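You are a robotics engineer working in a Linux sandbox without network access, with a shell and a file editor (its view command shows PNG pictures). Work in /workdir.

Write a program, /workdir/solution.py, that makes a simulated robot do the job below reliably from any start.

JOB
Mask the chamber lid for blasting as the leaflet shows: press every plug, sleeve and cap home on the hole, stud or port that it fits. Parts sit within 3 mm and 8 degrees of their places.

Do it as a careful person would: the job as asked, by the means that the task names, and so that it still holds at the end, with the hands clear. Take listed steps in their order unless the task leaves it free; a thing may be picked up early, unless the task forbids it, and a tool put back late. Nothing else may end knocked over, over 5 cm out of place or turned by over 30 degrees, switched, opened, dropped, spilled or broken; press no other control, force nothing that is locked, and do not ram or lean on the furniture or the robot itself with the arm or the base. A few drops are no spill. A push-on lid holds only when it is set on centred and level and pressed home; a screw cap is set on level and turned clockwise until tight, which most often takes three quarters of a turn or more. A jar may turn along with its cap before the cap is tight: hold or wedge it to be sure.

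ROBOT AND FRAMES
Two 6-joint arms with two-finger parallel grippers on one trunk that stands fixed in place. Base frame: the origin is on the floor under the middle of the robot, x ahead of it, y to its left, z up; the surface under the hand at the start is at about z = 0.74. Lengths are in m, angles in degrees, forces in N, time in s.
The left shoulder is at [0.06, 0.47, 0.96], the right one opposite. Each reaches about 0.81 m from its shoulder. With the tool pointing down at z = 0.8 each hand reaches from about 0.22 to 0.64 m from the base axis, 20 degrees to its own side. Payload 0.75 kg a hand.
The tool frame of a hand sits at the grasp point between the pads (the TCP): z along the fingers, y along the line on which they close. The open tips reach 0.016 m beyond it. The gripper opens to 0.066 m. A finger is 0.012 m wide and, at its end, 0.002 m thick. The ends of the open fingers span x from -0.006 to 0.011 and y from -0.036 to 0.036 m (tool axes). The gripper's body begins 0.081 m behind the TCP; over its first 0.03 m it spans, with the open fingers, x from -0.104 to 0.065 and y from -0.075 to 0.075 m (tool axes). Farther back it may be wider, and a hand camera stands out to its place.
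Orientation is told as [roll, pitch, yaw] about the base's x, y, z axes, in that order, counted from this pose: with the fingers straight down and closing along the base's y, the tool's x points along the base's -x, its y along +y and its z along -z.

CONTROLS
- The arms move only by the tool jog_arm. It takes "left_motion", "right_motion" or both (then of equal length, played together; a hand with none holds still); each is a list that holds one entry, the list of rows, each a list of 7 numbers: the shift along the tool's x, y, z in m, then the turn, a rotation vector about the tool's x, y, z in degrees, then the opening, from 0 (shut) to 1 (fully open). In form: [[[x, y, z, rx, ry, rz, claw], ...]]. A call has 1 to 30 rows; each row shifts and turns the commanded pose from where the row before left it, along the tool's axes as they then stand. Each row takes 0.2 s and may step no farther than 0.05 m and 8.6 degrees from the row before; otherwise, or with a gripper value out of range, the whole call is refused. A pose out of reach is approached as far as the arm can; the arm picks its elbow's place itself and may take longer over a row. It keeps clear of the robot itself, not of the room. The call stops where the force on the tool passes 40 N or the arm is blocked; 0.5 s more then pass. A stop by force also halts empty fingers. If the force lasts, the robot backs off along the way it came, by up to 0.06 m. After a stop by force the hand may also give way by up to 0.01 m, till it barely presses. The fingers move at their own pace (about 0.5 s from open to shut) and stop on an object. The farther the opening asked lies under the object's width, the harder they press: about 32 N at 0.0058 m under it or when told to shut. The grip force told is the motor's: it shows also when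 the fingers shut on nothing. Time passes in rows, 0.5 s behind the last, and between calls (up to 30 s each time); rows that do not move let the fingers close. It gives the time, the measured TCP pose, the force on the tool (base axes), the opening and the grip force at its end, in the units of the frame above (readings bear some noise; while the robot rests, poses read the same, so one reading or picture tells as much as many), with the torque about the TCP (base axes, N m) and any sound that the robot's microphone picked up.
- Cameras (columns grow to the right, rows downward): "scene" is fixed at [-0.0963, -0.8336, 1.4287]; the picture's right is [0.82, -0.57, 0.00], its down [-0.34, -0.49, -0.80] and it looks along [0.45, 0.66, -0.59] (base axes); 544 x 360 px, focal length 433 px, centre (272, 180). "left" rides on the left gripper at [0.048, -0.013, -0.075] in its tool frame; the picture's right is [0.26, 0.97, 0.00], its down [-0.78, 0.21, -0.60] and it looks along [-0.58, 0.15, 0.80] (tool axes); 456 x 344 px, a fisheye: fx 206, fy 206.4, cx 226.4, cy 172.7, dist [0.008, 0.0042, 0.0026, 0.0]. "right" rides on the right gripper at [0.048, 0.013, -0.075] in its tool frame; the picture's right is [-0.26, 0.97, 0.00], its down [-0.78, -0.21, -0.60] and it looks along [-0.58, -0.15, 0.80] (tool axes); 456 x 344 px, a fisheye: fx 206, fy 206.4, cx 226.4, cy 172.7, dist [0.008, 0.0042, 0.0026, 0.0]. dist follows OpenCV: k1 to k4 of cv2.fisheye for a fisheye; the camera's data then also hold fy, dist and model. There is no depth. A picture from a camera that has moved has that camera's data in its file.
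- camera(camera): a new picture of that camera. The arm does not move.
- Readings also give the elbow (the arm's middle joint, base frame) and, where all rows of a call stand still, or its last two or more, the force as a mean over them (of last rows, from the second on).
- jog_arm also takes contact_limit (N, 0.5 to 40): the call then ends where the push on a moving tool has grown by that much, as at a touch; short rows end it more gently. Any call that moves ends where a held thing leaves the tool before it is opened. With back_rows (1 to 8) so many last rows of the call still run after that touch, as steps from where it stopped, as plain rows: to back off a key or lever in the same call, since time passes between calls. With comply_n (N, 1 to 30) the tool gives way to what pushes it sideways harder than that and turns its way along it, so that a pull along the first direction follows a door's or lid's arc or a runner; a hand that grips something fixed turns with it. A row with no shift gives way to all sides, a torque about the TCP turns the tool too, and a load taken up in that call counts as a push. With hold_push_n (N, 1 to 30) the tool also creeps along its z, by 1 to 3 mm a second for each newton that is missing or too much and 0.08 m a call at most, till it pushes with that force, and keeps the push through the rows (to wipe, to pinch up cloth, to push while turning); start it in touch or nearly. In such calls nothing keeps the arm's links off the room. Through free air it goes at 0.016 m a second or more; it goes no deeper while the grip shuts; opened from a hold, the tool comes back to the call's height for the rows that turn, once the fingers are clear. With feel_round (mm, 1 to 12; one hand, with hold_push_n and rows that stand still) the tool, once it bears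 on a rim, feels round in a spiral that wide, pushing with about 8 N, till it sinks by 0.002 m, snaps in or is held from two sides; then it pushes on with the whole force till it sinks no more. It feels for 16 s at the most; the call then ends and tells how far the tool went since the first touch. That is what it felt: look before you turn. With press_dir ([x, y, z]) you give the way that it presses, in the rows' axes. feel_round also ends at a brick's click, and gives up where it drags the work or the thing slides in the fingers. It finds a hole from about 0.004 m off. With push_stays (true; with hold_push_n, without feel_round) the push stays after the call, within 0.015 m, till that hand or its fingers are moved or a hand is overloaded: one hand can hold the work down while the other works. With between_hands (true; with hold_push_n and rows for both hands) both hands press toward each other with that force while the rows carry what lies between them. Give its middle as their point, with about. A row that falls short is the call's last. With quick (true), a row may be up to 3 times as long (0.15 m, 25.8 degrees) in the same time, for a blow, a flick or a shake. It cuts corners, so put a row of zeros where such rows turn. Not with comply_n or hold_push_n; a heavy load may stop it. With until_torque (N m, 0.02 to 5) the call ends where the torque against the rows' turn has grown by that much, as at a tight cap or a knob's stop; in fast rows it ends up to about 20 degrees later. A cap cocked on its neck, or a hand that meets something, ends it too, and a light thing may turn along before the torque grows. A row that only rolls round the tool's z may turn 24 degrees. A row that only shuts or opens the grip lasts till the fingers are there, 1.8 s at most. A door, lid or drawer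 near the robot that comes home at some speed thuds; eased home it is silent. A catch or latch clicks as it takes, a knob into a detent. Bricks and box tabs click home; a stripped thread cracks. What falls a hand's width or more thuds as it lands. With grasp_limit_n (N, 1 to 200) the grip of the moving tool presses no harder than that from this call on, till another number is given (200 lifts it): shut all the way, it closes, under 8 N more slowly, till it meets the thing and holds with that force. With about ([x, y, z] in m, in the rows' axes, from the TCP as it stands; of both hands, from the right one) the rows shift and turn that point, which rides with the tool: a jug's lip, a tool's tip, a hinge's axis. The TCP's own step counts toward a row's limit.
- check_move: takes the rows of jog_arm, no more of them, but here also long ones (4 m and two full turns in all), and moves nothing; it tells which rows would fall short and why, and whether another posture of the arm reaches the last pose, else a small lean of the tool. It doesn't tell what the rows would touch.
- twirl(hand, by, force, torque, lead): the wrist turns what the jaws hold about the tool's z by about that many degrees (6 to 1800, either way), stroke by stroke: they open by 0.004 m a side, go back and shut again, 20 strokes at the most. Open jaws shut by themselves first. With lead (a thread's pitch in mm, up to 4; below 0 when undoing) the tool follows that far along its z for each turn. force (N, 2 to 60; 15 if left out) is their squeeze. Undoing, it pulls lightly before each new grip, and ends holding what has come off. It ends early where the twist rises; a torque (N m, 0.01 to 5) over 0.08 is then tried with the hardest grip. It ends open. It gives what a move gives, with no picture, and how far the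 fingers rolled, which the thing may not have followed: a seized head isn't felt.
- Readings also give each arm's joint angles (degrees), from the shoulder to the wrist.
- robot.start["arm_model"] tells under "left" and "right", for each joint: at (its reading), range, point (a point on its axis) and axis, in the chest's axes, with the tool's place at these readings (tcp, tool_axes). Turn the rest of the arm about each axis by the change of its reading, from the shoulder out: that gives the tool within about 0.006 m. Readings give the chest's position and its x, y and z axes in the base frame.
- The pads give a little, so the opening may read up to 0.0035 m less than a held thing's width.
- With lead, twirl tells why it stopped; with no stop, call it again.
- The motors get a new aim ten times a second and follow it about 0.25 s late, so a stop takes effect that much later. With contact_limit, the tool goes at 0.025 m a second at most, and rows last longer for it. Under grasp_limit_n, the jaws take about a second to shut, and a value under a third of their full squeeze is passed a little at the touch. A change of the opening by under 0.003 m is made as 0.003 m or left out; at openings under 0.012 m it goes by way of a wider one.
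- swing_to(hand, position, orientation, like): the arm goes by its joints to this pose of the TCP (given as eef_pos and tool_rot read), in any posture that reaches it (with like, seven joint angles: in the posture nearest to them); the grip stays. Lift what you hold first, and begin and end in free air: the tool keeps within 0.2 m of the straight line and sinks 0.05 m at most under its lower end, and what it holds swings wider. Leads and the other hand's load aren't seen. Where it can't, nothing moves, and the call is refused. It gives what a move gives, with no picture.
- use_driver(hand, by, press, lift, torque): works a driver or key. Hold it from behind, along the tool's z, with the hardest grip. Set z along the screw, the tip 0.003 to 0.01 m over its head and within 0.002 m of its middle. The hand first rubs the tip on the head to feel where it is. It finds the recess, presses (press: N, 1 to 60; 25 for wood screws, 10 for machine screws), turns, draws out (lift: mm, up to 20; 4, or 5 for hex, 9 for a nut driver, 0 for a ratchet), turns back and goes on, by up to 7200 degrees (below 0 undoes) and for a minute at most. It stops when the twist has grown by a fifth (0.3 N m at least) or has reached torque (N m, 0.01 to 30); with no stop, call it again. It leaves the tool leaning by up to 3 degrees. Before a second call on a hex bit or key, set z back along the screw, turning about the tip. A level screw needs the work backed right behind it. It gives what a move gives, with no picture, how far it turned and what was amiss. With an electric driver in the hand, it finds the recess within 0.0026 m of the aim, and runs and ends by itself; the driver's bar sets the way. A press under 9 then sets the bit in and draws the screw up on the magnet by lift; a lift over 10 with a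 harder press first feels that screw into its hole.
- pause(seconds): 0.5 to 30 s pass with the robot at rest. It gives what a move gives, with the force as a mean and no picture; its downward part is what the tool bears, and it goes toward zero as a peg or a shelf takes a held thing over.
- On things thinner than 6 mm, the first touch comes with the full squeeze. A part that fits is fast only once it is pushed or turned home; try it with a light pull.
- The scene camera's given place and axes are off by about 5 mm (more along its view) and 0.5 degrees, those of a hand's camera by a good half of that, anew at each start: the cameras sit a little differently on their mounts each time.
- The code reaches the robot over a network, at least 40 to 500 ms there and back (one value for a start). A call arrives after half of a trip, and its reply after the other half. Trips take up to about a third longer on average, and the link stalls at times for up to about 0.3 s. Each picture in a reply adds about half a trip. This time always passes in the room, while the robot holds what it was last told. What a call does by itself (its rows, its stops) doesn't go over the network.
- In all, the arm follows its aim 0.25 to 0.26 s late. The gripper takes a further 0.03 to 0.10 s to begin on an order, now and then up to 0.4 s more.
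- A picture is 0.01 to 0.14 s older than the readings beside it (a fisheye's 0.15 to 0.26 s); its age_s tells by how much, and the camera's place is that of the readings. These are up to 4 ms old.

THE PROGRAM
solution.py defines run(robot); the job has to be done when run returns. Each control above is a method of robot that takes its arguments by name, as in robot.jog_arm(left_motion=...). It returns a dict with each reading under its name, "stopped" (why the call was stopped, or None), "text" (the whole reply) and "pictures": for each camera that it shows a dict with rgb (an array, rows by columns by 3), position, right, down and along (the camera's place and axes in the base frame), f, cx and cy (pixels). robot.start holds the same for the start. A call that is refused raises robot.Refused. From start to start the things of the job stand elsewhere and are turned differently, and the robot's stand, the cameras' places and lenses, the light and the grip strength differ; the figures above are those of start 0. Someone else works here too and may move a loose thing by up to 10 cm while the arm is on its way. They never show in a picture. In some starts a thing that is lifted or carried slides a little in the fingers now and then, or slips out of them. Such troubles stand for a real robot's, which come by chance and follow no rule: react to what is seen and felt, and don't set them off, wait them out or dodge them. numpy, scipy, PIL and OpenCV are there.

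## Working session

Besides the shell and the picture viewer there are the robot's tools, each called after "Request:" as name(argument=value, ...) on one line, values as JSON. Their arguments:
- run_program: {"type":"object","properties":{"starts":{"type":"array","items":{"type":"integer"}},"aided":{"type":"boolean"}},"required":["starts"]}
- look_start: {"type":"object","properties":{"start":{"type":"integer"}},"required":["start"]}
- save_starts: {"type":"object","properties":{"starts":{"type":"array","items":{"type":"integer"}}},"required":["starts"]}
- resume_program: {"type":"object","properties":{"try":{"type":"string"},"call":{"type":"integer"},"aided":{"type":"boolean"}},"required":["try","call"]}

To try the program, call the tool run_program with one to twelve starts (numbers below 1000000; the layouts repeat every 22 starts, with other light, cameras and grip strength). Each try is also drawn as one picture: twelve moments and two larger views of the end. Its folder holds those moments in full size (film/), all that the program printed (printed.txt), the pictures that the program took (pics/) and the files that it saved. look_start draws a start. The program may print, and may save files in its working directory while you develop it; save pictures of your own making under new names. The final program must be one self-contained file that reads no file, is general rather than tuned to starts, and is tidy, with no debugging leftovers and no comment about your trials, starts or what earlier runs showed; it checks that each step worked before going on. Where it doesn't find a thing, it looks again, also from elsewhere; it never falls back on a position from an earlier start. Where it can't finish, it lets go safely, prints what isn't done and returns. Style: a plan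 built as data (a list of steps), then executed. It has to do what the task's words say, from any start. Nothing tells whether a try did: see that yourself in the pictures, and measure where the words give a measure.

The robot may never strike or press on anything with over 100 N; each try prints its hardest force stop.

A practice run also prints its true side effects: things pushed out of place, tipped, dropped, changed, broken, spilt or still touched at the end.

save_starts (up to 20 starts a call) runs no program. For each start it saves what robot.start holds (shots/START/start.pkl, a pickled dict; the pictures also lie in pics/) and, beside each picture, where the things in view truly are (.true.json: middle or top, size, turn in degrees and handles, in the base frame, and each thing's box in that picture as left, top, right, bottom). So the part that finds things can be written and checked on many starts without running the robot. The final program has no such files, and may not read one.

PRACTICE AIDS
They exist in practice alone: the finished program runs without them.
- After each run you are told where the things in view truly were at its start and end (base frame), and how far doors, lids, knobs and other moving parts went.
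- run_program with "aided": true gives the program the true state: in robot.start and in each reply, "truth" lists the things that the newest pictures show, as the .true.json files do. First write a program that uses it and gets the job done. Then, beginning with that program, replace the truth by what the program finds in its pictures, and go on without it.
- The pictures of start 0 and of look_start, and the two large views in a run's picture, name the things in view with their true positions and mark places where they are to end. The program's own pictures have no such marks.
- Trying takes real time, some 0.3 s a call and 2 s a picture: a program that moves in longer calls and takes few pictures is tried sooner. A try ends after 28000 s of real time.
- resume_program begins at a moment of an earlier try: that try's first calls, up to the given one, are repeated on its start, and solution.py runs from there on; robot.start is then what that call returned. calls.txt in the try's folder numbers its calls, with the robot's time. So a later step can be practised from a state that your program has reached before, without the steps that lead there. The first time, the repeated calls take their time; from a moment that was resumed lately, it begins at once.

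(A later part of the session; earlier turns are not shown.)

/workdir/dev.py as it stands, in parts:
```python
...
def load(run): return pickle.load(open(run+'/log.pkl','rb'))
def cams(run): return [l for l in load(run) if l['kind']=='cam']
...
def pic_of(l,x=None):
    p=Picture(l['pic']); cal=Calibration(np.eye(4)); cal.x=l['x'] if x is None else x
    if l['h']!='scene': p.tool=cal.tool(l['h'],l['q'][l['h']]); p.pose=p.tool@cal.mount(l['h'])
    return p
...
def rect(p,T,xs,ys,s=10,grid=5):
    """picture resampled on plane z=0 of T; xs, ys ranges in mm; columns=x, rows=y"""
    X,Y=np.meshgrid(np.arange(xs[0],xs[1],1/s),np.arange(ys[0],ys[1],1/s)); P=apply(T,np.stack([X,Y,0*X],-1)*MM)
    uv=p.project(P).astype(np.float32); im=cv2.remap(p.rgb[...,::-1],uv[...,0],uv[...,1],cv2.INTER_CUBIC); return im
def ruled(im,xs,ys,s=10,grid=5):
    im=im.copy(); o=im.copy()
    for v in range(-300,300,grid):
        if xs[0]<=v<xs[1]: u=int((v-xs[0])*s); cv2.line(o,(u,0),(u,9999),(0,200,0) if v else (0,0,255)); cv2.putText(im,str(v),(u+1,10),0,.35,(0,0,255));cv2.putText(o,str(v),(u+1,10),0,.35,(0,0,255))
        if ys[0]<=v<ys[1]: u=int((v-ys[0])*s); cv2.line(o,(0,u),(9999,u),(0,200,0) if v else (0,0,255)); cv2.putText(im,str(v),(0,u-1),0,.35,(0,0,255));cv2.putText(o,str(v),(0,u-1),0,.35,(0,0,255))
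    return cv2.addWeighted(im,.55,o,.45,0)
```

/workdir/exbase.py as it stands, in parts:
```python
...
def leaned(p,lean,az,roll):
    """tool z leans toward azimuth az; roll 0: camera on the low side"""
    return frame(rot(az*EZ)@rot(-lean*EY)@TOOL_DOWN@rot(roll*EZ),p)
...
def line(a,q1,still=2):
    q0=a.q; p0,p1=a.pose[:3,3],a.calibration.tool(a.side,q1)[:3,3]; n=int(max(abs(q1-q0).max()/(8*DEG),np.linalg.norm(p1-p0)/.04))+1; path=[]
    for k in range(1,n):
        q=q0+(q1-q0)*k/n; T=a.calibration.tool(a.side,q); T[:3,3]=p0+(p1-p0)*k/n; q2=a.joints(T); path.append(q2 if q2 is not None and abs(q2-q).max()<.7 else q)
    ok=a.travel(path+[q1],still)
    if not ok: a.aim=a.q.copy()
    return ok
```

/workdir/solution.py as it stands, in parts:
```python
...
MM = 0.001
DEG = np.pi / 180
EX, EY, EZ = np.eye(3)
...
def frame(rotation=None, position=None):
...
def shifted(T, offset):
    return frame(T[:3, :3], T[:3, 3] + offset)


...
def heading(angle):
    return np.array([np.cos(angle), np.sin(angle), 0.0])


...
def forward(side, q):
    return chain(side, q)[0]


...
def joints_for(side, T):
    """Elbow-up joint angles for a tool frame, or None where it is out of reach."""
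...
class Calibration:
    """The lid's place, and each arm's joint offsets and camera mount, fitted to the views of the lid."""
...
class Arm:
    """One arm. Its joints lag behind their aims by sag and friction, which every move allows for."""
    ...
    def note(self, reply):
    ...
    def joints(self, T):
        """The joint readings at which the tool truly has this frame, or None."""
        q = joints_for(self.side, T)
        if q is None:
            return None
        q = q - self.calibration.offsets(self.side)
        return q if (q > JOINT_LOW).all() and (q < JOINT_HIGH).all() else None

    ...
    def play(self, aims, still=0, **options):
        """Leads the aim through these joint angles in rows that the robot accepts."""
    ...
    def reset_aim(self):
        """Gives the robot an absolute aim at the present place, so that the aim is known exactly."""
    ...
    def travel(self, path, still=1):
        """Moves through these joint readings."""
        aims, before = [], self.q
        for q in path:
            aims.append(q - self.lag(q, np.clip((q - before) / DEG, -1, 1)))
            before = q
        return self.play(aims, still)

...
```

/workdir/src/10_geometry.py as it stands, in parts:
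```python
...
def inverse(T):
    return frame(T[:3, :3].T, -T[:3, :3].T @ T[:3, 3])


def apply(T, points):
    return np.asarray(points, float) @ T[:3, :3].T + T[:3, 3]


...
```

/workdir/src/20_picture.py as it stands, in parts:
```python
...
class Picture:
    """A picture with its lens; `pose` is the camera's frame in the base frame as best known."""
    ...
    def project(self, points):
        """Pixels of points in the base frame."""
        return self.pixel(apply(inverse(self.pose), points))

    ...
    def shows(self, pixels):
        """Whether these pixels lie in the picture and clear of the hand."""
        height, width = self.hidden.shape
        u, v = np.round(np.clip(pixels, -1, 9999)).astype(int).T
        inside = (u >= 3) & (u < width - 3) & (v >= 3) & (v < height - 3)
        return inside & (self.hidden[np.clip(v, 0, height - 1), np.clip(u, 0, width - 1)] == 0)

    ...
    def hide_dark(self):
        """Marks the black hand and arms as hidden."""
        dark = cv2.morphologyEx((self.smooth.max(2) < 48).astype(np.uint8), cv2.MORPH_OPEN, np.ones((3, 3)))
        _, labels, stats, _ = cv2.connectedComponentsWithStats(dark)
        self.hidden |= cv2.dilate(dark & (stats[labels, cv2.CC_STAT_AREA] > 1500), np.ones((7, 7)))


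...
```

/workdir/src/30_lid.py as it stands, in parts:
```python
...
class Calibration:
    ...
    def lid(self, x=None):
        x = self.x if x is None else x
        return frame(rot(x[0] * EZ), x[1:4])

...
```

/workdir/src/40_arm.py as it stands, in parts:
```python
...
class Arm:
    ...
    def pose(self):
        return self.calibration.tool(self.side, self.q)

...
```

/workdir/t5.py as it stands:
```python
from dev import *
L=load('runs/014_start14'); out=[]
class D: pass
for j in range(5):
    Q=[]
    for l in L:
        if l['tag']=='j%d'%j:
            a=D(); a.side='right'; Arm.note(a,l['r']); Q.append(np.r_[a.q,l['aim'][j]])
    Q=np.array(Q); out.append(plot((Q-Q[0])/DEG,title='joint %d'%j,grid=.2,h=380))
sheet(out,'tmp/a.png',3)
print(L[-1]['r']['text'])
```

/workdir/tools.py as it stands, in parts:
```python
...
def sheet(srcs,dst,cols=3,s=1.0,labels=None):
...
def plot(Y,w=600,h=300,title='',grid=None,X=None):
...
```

Request:
run_program(starts=[14])

```text
start 14: the program ran to its end; ended at 260 s after 205 calls; force stops 0; side effects: none; picture: runs/014_start14/film.png
truly, at the start (base frame, m): small masking plug middle [0.535, 0.287, 0.747], turned 132.0 degrees; small masking plug middle [0.496, 0.356, 0.747], turned 71.0 degrees; small masking plug middle [0.272, 0.107, 0.747], turned 155.0 degrees; small masking plug middle [0.417, 0.427, 0.747], turned 110.0 degrees; large masking plug middle [0.423, -0.268, 0.749], turned -120.0 degrees; large masking plug middle [0.506, -0.405, 0.749], turned -110.0 degrees; large masking plug middle [0.345, -0.132, 0.749], turned -119.0 degrees; stud sleeve middle [0.479, 0.206, 0.747], turned 103.0 degrees; stud sleeve middle [0.274, 0.296, 0.747], turned -97.0 degrees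; slot plug middle [0.27, -0.325, 0.749], turned 63.0 degrees; wide port cap middle [0.319, 0.039, 0.747], turned -40.0 degrees; wide port cap middle [0.55, 0.025, 0.747], turned -131.0 degrees; narrow port cap middle [0.609, 0.121, 0.747], turned 65.0 degrees; narrow port cap middle [0.286, -0.077, 0.747], turned -52.0 degrees; leaflet middle [0.664, -0.251, 0.873], turned -88.0 degrees
truly, at the end (base frame, m): small masking plug middle [0.535, 0.287, 0.747], turned 132.0 degrees; small masking plug middle [0.496, 0.356, 0.747], turned 71.0 degrees; small masking plug middle [0.272, 0.107, 0.747], turned 155.0 degrees; small masking plug middle [0.417, 0.427, 0.747], turned 110.0 degrees; large masking plug middle [0.423, -0.268, 0.749], turned -120.0 degrees; large masking plug middle [0.506, -0.405, 0.749], turned -110.0 degrees; large masking plug middle [0.345, -0.132, 0.749], turned -119.0 degrees; stud sleeve middle [0.479, 0.206, 0.747], turned 103.0 degrees; stud sleeve middle [0.274, 0.296, 0.747], turned -97.0 degrees; slot plug middle [0.27, -0.325, 0.749], turned 63.0 degrees; wide port cap middle [0.319, 0.039, 0.747], turned -40.0 degrees; wide port cap middle [0.55, 0.025, 0.747], turned -131.0 degrees; narrow port cap middle [0.609, 0.121, 0.747], turned 65.0 degrees; narrow port cap middle [0.286, -0.077, 0.747], turned -52.0 degrees; leaflet middle [0.664, -0.251, 0.873], turned -88.0 degrees; filament middle [0.39, 0.699, 0.756], turned -90.0 degrees
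```

```bash
cd /workdir; python t5.py | tail -14
```

```text
left_opening: 0.0659
left_grasp_force: 0.1
left_joint angles: [0.4, -20.2, 0.0, 110.4, -0.1, 90.0, 0.4]
left_elbow: [0.0129, 0.4699, 1.262]
right_eef_pos: [0.4925, -0.0953, 0.8895]
right_tool_rot: [8.1, -2.4, -29.8]
right_ft_force: [3.0, 2.6, 0.3]
right_moment: [-0.03, 0.0, 0.03]
right_opening: 0.0659
right_grasp_force: 0.0
right_joint angles: [40.7, 42.8, 0.0, 57.3, 0.5, 71.5, 70.2]
right_elbow: [0.2479, -0.3079, 1.1399]
chest position: [-0.0, -0.0001, 0.9601]
chest axes: [[1.0, 0.0, 0.0], [0.0, 1.0, 0.0], [0.0, 0.0, 1.0]]
```

View /workdir/tmp/a.png

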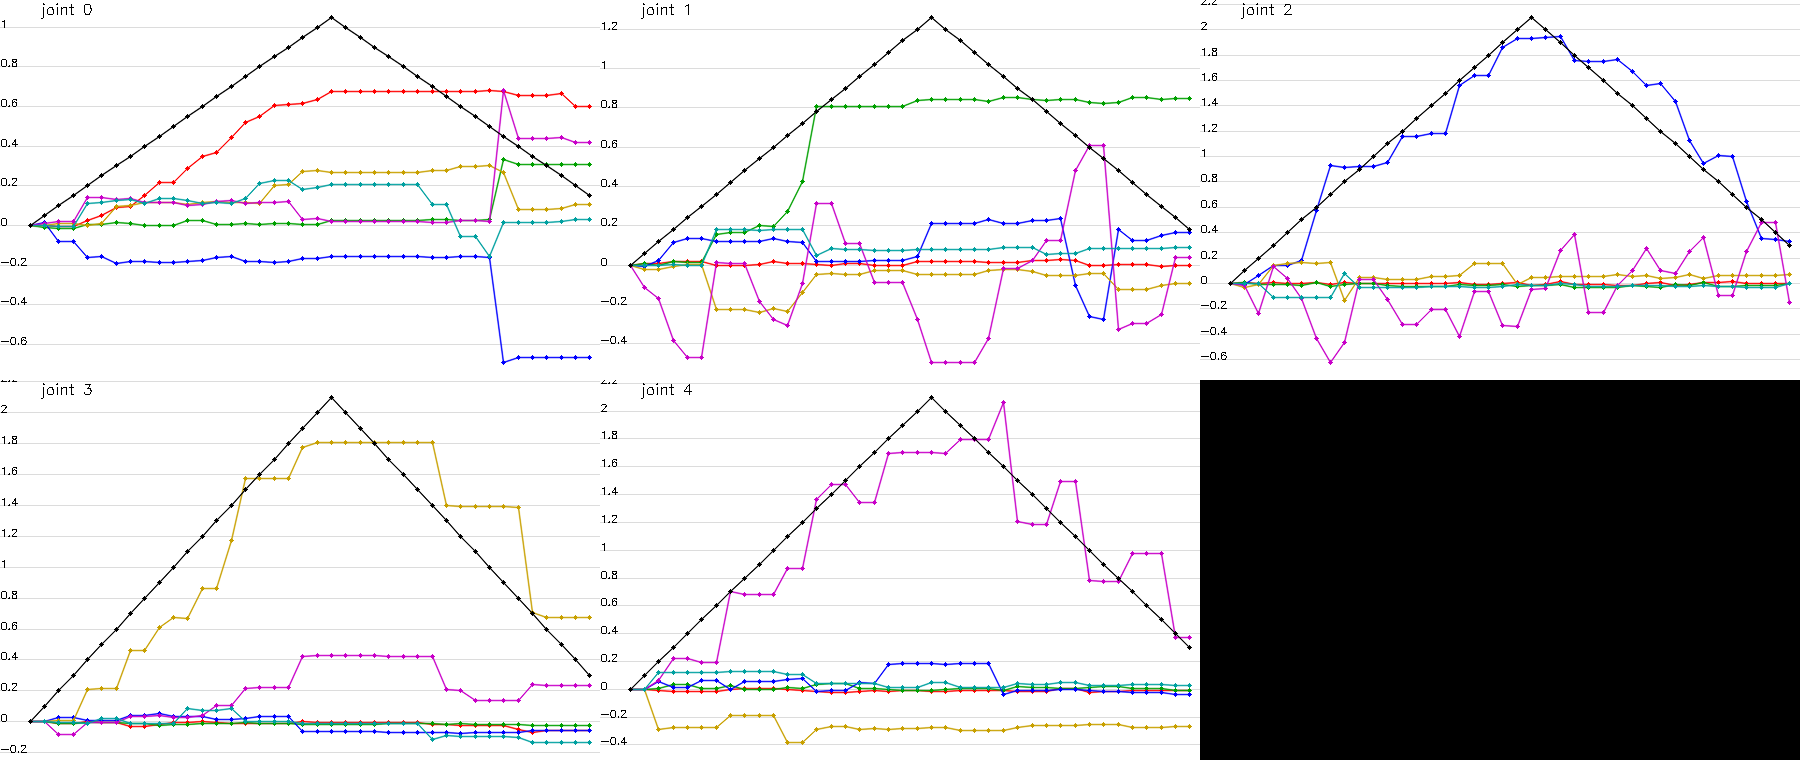

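```bash
cd /workdir; cat > ex5.py <<'E'
def main(rb):
    cal=Calibration(frame(None,[.45,0,.776])); A={h:Arm(rb,h,cal) for h in ('left','right')}; rb.arms=A
    for h in A: A[h].reset_aim(); A[h].travel([np.array([0,-20,110,0,90,0])*DEG])
    a=A['right']
    for n,(p,ln,az,rl) in enumerate([((.40,-.05,.88),48,0,0),((.5,-.1,.90),10,40,70)]):
        q=a.joints(leaned(np.array(p),ln*DEG,az*DEG,rl*DEG)); line(a,q)
        w=np.arctan2(p[1]+.47,p[0]-.06)
        for j,d in enumerate((heading(w),heading(w+np.pi/2),-EZ)):
            rb.tag='j%d%d'%(n,j)
            for k in range(44):
                st=(.3 if k<24 else -.5)*MM*(2 if j==2 else 1)
                a.play([joints_for('right',shifted(forward('right',a.aim),d*st))],0)
E
cat src/*.py exbase.py ex5.py > solution.py
cat > t5.py <<'E'
from dev import *
L=load('runs/015_start14'); out=[]
class D: pass
for n in range(2):
  for j in range(3):
    Q=[]
    for l in L:
        if l['tag']=='j%d%d'%(n,j):
            a=D(); a.side='right'; Arm.note(a,l['r']); w=np.arctan2(*([(.42,.34),(.37,.44)][n])); R=np.array([heading(w),heading(w+np.pi/2),-EZ])
            Q.append(np.r_[R@forward('right',a.q)[:3,3],(R@forward('right',l['aim'])[:3,3])[j]])
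    Q=np.array(Q); out.append(plot((Q-Q[0])/MM,title='axis %d (red radial, green tangential, blue down)'%j,grid=1,h=380))
sheet(out,'tmp/a.png',3)
E
```

```text
(no output)
```

Request:
run_program(starts=[14])

```text
start 14: the program ran to its end; ended at 343 s after 270 calls; force stops 0; side effects: none; picture: runs/015_start14/film.png
truly, at the start (base frame, m): small masking plug middle [0.535, 0.287, 0.747], turned 132.0 degrees; small masking plug middle [0.496, 0.356, 0.747], turned 71.0 degrees; small masking plug middle [0.272, 0.107, 0.747], turned 155.0 degrees; small masking plug middle [0.417, 0.427, 0.747], turned 110.0 degrees; large masking plug middle [0.423, -0.268, 0.749], turned -120.0 degrees; large masking plug middle [0.506, -0.405, 0.749], turned -110.0 degrees; large masking plug middle [0.345, -0.132, 0.749], turned -119.0 degrees; stud sleeve middle [0.479, 0.206, 0.747], turned 103.0 degrees; stud sleeve middle [0.274, 0.296, 0.747], turned -97.0 degrees; slot plug middle [0.27, -0.325, 0.749], turned 63.0 degrees; wide port cap middle [0.319, 0.039, 0.747], turned -40.0 degrees; wide port cap middle [0.55, 0.025, 0.747], turned -131.0 degrees; narrow port cap middle [0.609, 0.121, 0.747], turned 65.0 degrees; narrow port cap middle [0.286, -0.077, 0.747], turned -52.0 degrees; leaflet middle [0.664, -0.251, 0.873], turned -88.0 degrees
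truly, at the end (base frame, m): small masking plug middle [0.535, 0.287, 0.747], turned 132.0 degrees; small masking plug middle [0.496, 0.356, 0.747], turned 71.0 degrees; small masking plug middle [0.272, 0.107, 0.747], turned 155.0 degrees; small masking plug middle [0.417, 0.427, 0.747], turned 110.0 degrees; large masking plug middle [0.423, -0.268, 0.749], turned -120.0 degrees; large masking plug middle [0.506, -0.405, 0.749], turned -110.0 degrees; large masking plug middle [0.345, -0.132, 0.749], turned -119.0 degrees; stud sleeve middle [0.479, 0.206, 0.747], turned 103.0 degrees; stud sleeve middle [0.274, 0.296, 0.747], turned -97.0 degrees; slot plug middle [0.27, -0.325, 0.749], turned 63.0 degrees; wide port cap middle [0.319, 0.039, 0.747], turned -40.0 degrees; wide port cap middle [0.55, 0.025, 0.747], turned -131.0 degrees; narrow port cap middle [0.609, 0.121, 0.747], turned 65.0 degrees; narrow port cap middle [0.286, -0.077, 0.747], turned -52.0 degrees; leaflet middle [0.664, -0.251, 0.873], turned -88.0 degrees; filament middle [0.39, 0.699, 0.756], turned -90.0 degrees
```

```bash
cd /workdir; python t5.py
```

```text
(no output)
```

View /workdir/tmp/a.png

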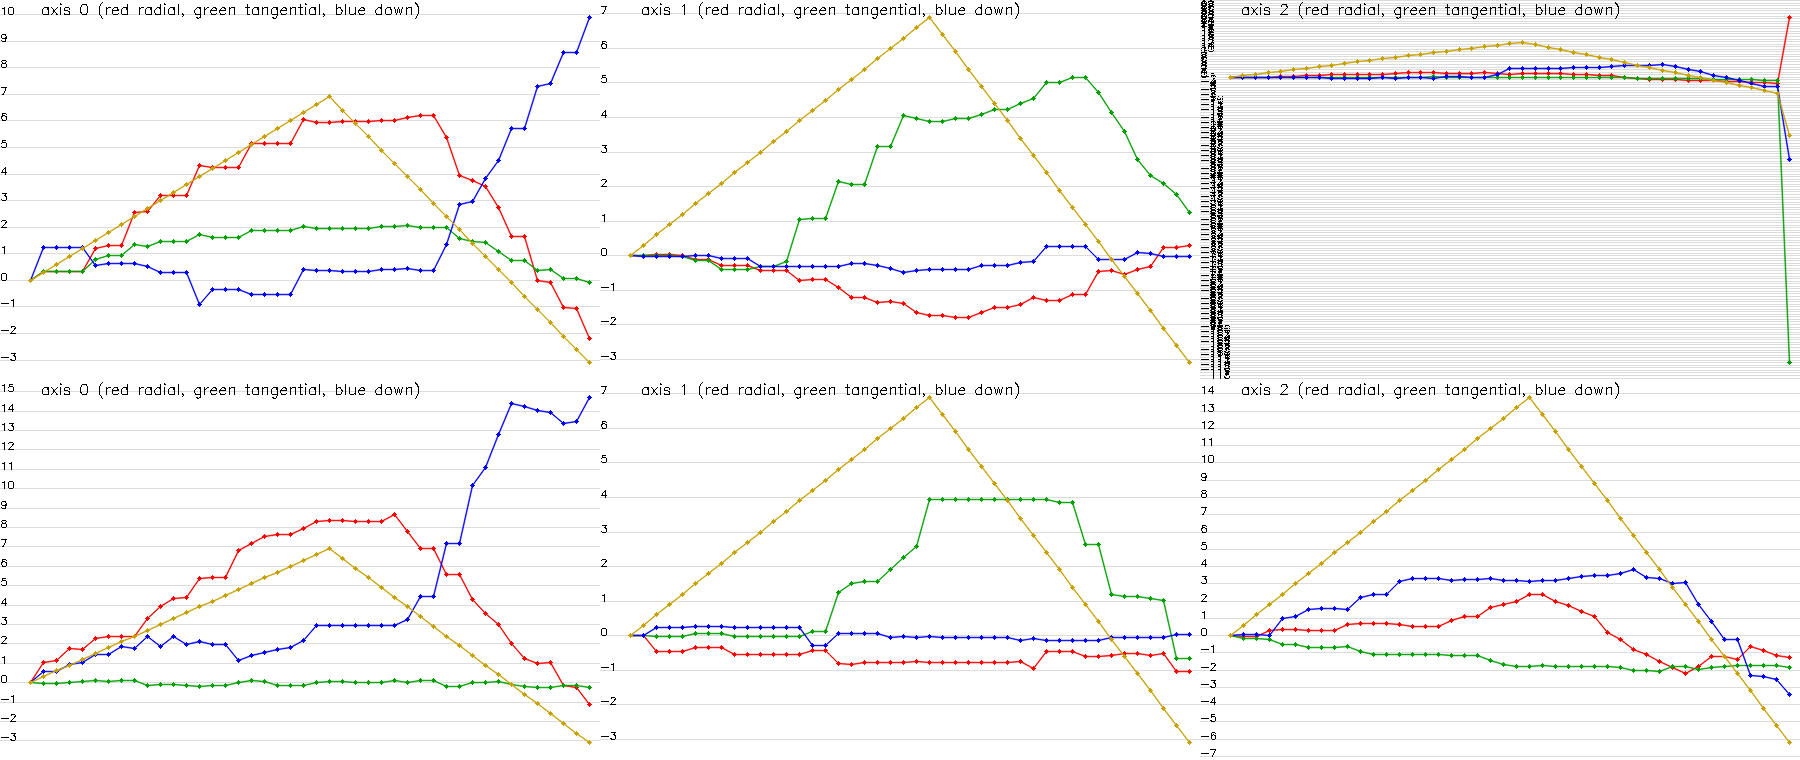

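```bash
cd /workdir
cat > ex5.py <<'E'
def main(rb):
    cal=Calibration(frame(None,[.45,0,.776])); A={h:Arm(rb,h,cal) for h in ('left','right')}; rb.arms=A
    for h in A: A[h].reset_aim(); A[h].travel([np.array([0,-20,110,0,90,0])*DEG])
    a=A['right']; r=np.eye(6)[5]*1.3*DEG
    q=a.joints(leaned(np.array((.5,-.1,.90)),10*DEG,40*DEG,70*DEG)); line(a,q)
    for j,step in ((0,.05),(1,.08),(2,.1),(3,.1),(4,.1)):
        rb.tag='j%d'%j
        for k in range(40):
            t=a.aim+step*DEG*np.eye(6)[j]*(1 if k<20 else -1)
            a.play([t+r,t-r,t+r,t],0)
E
cat src/*.py exbase.py ex5.py > solution.py
cat > t5.py <<'E'
from dev import *
L=load(sys.argv[1]); out=[]
class D: pass
for j in range(5):
    Q=[]
    for l in L:
        if l['tag']=='j%d'%j:
            a=D(); a.side='right'; Arm.note(a,l['r']); Q.append(np.r_[a.q,l['aim'][j]])
    Q=np.array(Q); out.append(plot((Q-Q[0])/DEG,title='joint %d'%j,grid=.2,h=380))
sheet(out,'tmp/a.png',3)
E
```

```text
(no output)
```

Request:
run_program(starts=[14])

```text
start 14: the program ran to its end; ended at 382 s after 205 calls; force stops 0; side effects: none; picture: runs/016_start14/film.png
truly, at the start (base frame, m): small masking plug middle [0.535, 0.287, 0.747], turned 132.0 degrees; small masking plug middle [0.496, 0.356, 0.747], turned 71.0 degrees; small masking plug middle [0.272, 0.107, 0.747], turned 155.0 degrees; small masking plug middle [0.417, 0.427, 0.747], turned 110.0 degrees; large masking plug middle [0.423, -0.268, 0.749], turned -120.0 degrees; large masking plug middle [0.506, -0.405, 0.749], turned -110.0 degrees; large masking plug middle [0.345, -0.132, 0.749], turned -119.0 degrees; stud sleeve middle [0.479, 0.206, 0.747], turned 103.0 degrees; stud sleeve middle [0.274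, 0.296, 0.747], turned -97.0 degrees; slot plug middle [0.27, -0.325, 0.749], turned 63.0 degrees; wide port cap middle [0.319, 0.039, 0.747], turned -40.0 degrees; wide port cap middle [0.55, 0.025, 0.747], turned -131.0 degrees; narrow port cap middle [0.609, 0.121, 0.747], turned 65.0 degrees; narrow port cap middle [0.286, -0.077, 0.747], turned -52.0 degrees; leaflet middle [0.664, -0.251, 0.873], turned -88.0 degrees
truly, at the end (base frame, m): small masking plug middle [0.535, 0.287, 0.747], turned 132.0 degrees; small masking plug middle [0.496, 0.356, 0.747], turned 71.0 degrees; small masking plug middle [0.272, 0.107, 0.747], turned 155.0 degrees; small masking plug middle [0.417, 0.427, 0.747], turned 110.0 degrees; large masking plug middle [0.423, -0.268, 0.749], turned -120.0 degrees; large masking plug middle [0.506, -0.405, 0.749], turned -110.0 degrees; large masking plug middle [0.345, -0.132, 0.749], turned -119.0 degrees; stud sleeve middle [0.479, 0.206, 0.747], turned 103.0 degrees; stud sleeve middle [0.274, 0.296, 0.747], turned -97.0 degrees; slot plug middle [0.27, -0.325, 0.749], turned 63.0 degrees; wide port cap middle [0.319, 0.039, 0.747], turned -40.0 degrees; wide port cap middle [0.55, 0.025, 0.747], turned -131.0 degrees; narrow port cap middle [0.609, 0.121, 0.747], turned 65.0 degrees; narrow port cap middle [0.286, -0.077, 0.747], turned -52.0 degrees; leaflet middle [0.664, -0.251, 0.873], turned -88.0 degrees; filament middle [0.39, 0.699, 0.756], turned -90.0 degrees
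```

```bash
cd /workdir; python t5.py runs/016_start14
```

```text
(no output)
```

View /workdir/tmp/a.png

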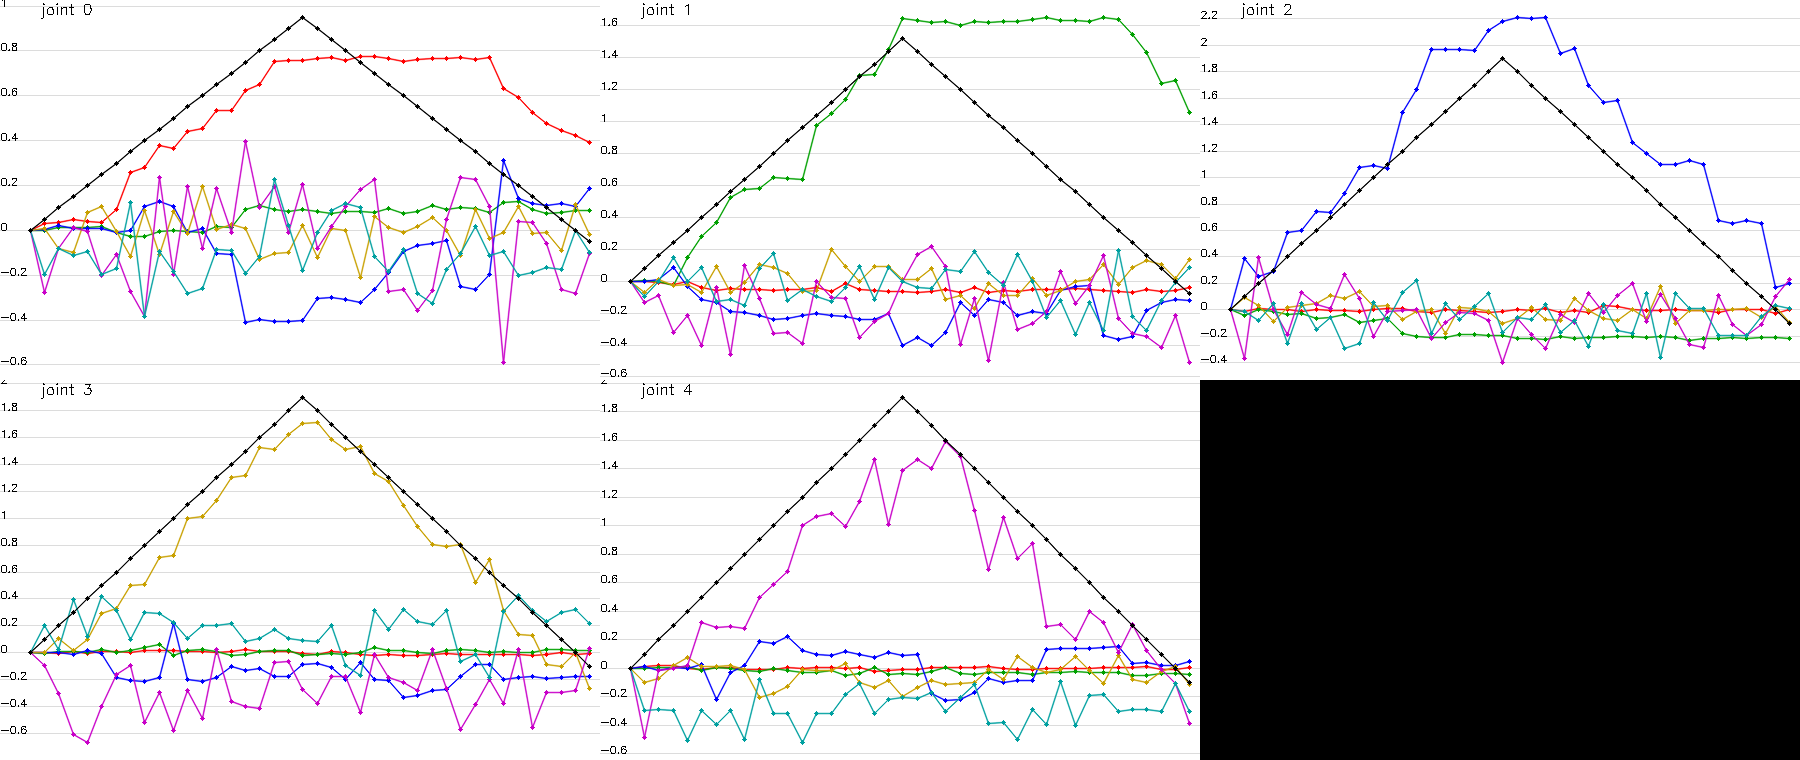

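```bash
cd /workdir
cat > t5.py <<'E'
from dev import *
L=cams('runs/010_start14'); X=L[-1]['x']; cal=Calibration(np.eye(4)); cal.x=X; W=cal.lid()
P=[pic_of(l,X) for l in L if l['tag'] in('','barL','barR','studL','studR')]
for p in P: p.hide_dark()
def med(T,xs,ys,s,P=P):
    S=[]
    for p in P:
        im=rect(p,T,xs,ys,s).astype(np.float32); q=Picture.__new__(Picture); q.__dict__.update(p.__dict__); q.rgb=np.dstack([(1-p.hidden)*255]*3).astype(np.uint8); w=rect(q,T,xs,ys,s)>250
        im[~w]=np.nan; S.append(im)
    return np.nan_to_num(np.nanmedian(S,0)).astype(np.uint8)
import warnings; warnings.simplefilter('ignore')
xs,ys=(-300,400),(-600,600)
a=ruled(med(W@frame(None,[0,0,-.036]),xs,ys,.8),xs,ys,.8,50)
out=[a]
xs,ys=(-100,100),(-160,160)
for z in (-30,-24):
    b=med(W@frame(None,[0,0,z*MM]),xs,ys,3,[p for p in P if abs(apply(inverse(W),p.pose[:3,3])[1])>.1 or apply(inverse(W),p.pose[:3,3])[0]<-.1])
    out.append(ruled((255*(b/255)**.6).astype(np.uint8),xs,ys,3,10))
sheet(out,'tmp/a.png',3)
E
python t5.py
```

```text
(no output)
```

View /workdir/tmp/a.png

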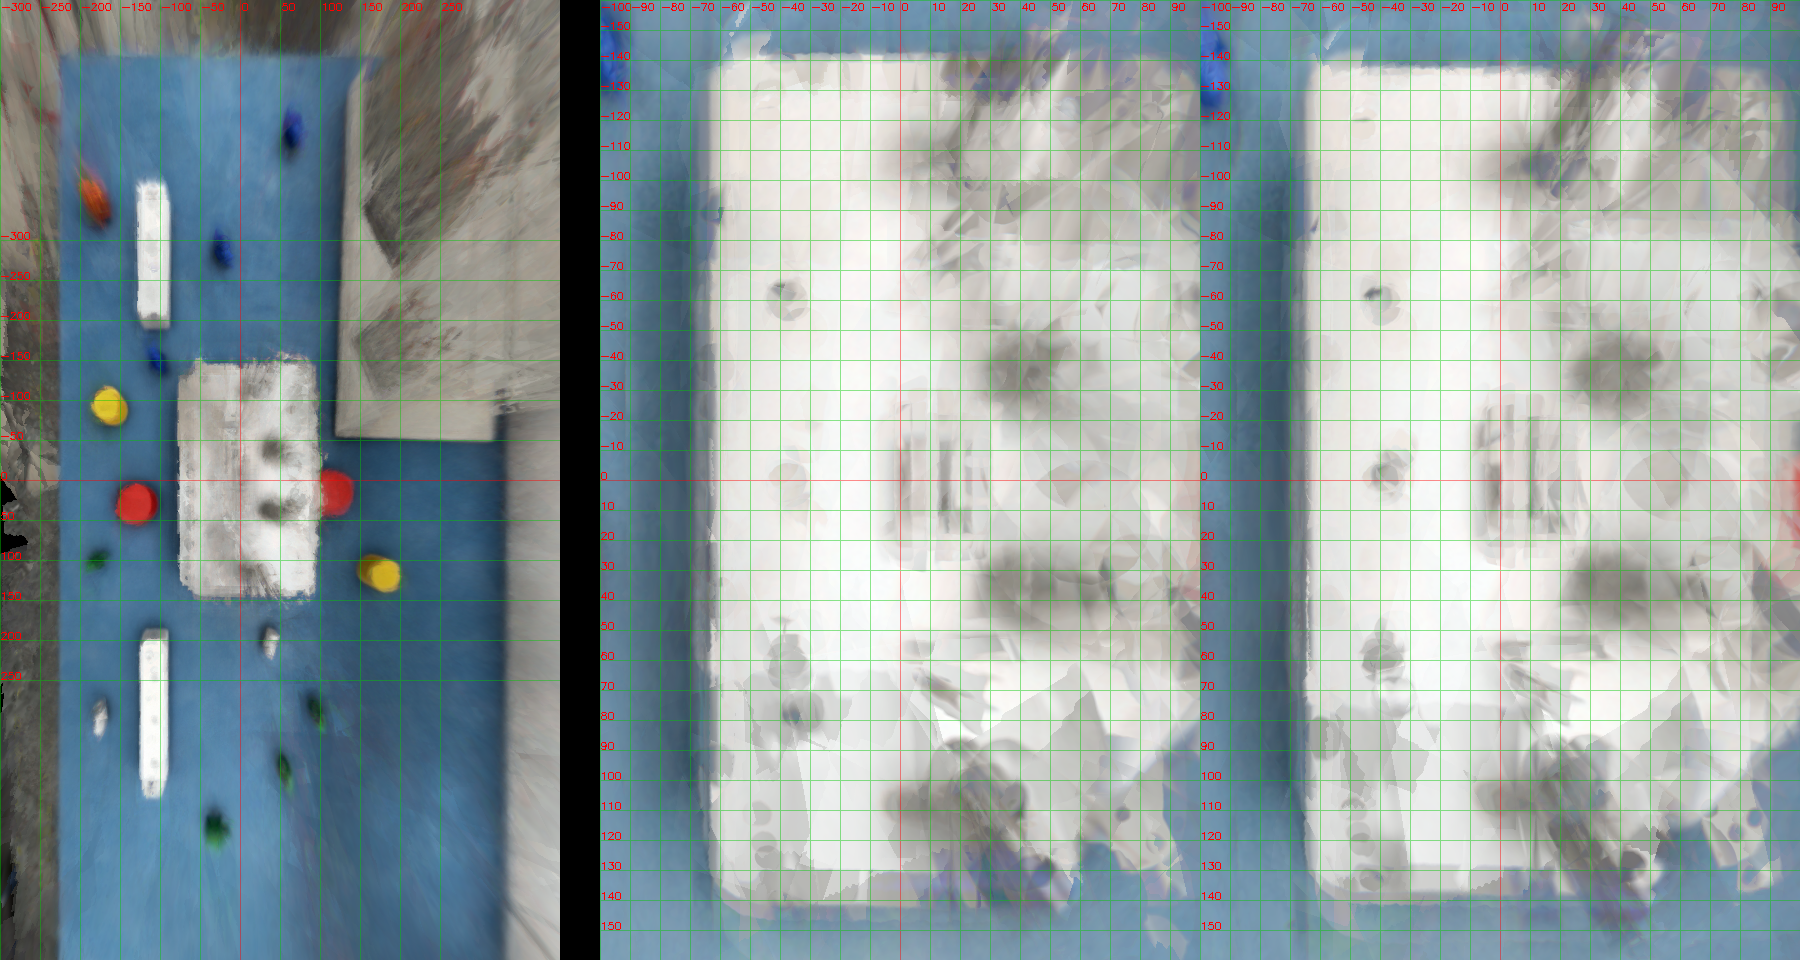

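```bash
cd /workdir; cat > t5.py <<'E'
from dev import *
L=cams('runs/010_start14')+cams('runs/009_start14'); out=[]
C=[]
for run in ('runs/010_start14','runs/009_start14'):
    L=cams(run); X=L[-1]['x']; cal=Calibration(np.eye(4)); cal.x=X; W=cal.lid()
    for l in L:
        if l['tag'] in('hand',''): continue
        p=pic_of(l,X); p.hide_dark(); c=apply(inverse(W),p.pose[:3,3]); C.append((p,W,c,l['tag']))
def best(pt,cond):
    S=[(np.linalg.norm(c-pt),i) for i,(p,W,c,t) in enumerate(C) if cond(c) and p.shows(p.project(apply(W,np.array([pt+[0,0,0],pt+[.03,0,0],pt-[.03,0,0],pt+[0,.03,0],pt-[0,.03,0]])))).all()]
    return [C[i] for d,i in sorted(S)]
xs,ys=(-110,110),(-160,160)
for pt,cond in [(np.array([0,.12,-.03]),lambda c:c[1]>.2),(np.array([0,-.12,-.03]),lambda c:c[1]<-.2),(np.array([-.07,.03,-.03]),lambda c:c[0]<-.15)]:
    p,W,c,t=best(pt,cond)[0]; print(t,c.round(3))
    b=rect(p,W@frame(None,[0,0,-.030]),xs,ys,2.6); out.append(ruled((255*(b/255)**.6).astype(np.uint8),xs,ys,2.6,20))
sheet(out,'tmp/a.png',3)
E
python t5.py
```

```text
fingers [-0.117  0.227  0.127]
fingers [-0.114 -0.245  0.128]Traceback (most recent call last):
  File "/workdir/t5.py", line 14, in <module>
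    p,W,c,t=best(pt,cond)[0]; print(t,c.round(3))
            ~~~~~~~~~~~~~^^^
IndexError: list index out of range
```

View /workdir/tmp/a.png

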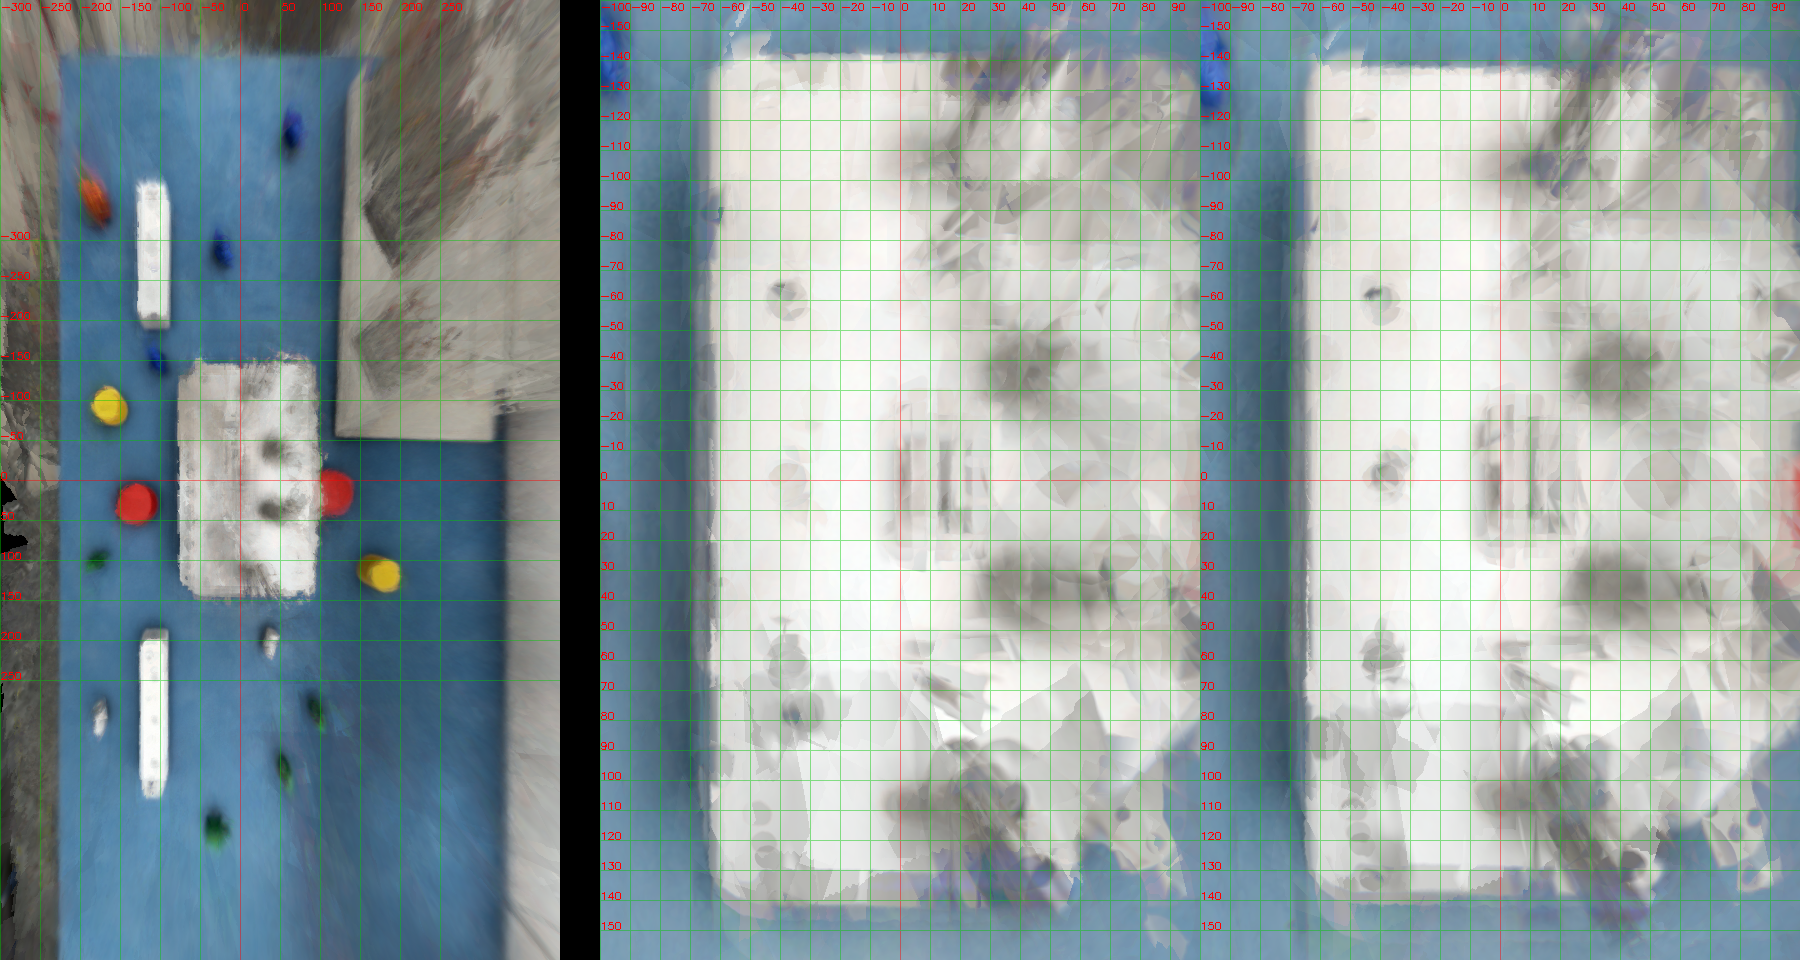

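```bash
cd /workdir; sed -i 's/lambda c:c\[0\]<-.15/lambda c:c[0]<-.1/' t5.py; python t5.py; python - <<'E'
import json,glob,numpy as np,pickle
out={}
for s in range(22):
    T={}
    for f in glob.glob(f'/workdir/shots/{s}/pics/*.true.json'):
        for t in json.load(open(f))['things']: T[(t['name'],tuple(t['centre']))]=t
    P=[t for t in T.values() if any(k in t['name'] for k in('plug','sleeve','cap'))]
    d=sorted([(round(min(np.hypot(t['centre'][0]-.06,t['centre'][1]-y) for y in(.47,-.47)),2),t['name'][:5]) for t in P])[::-1]
    print(s,len(P),[(float(a),b) for a,b in d if a>.6],[t.get('tilt') for t in P if 'slot' in t['name']],[(t['name'],t.get('tilt'),t['centre'][2]) for t in P if t.get('tilt') not in(95,96,90,0,106,59) or t['centre'][2]>.752])
E
```

```text
fingers [-0.117  0.227  0.127]
fingers [-0.114 -0.245  0.128]
barL [-0.107  0.306  0.105]
0 13 [(0.7, 'wide ')] [106] []
1 14 [] [106] []
2 14 [(0.64, 'small'), (0.62, 'stud ')] [106] []
3 14 [(0.63, 'narro')] [106] []
4 14 [(0.69, 'wide ')] [106] []
5 14 [(0.68, 'small'), (0.61, 'narro')] [106] []
6 14 [(0.66, 'stud '), (0.62, 'small')] [106] []
7 14 [(0.72, 'small')] [106] []
8 14 [(0.68, 'small'), (0.61, 'small')] [59] []
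9 14 [(0.66, 'wide '), (0.61, 'narro')] [106] []
10 14 [(0.72, 'large'), (0.62, 'wide '), (0.62, 'small')] [106] []
11 14 [(0.72, 'stud '), (0.71, 'large'), (0.62, 'small')] [106] []
12 14 [(0.65, 'small')] [106] []
13 13 [] [106] []
14 14 [(0.66, 'wide '), (0.65, 'narro')] [106] []
15 14 [(0.68, 'large'), (0.67, 'narro')] [96] []
16 14 [(0.64, 'small'), (0.63, 'narro')] [106] []
17 14 [] [106] []
18 14 [(0.72, 'narro'), (0.66, 'small'), (0.64, 'small')] [106] []
19 14 [(0.72, 'wide '), (0.7, 'large'), (0.61, 'small')] [106] []
20 13 [(0.63, 'wide ')] [106] []
21 14 [(0.63, 'stud '), (0.61, 'small')] [106] []
```

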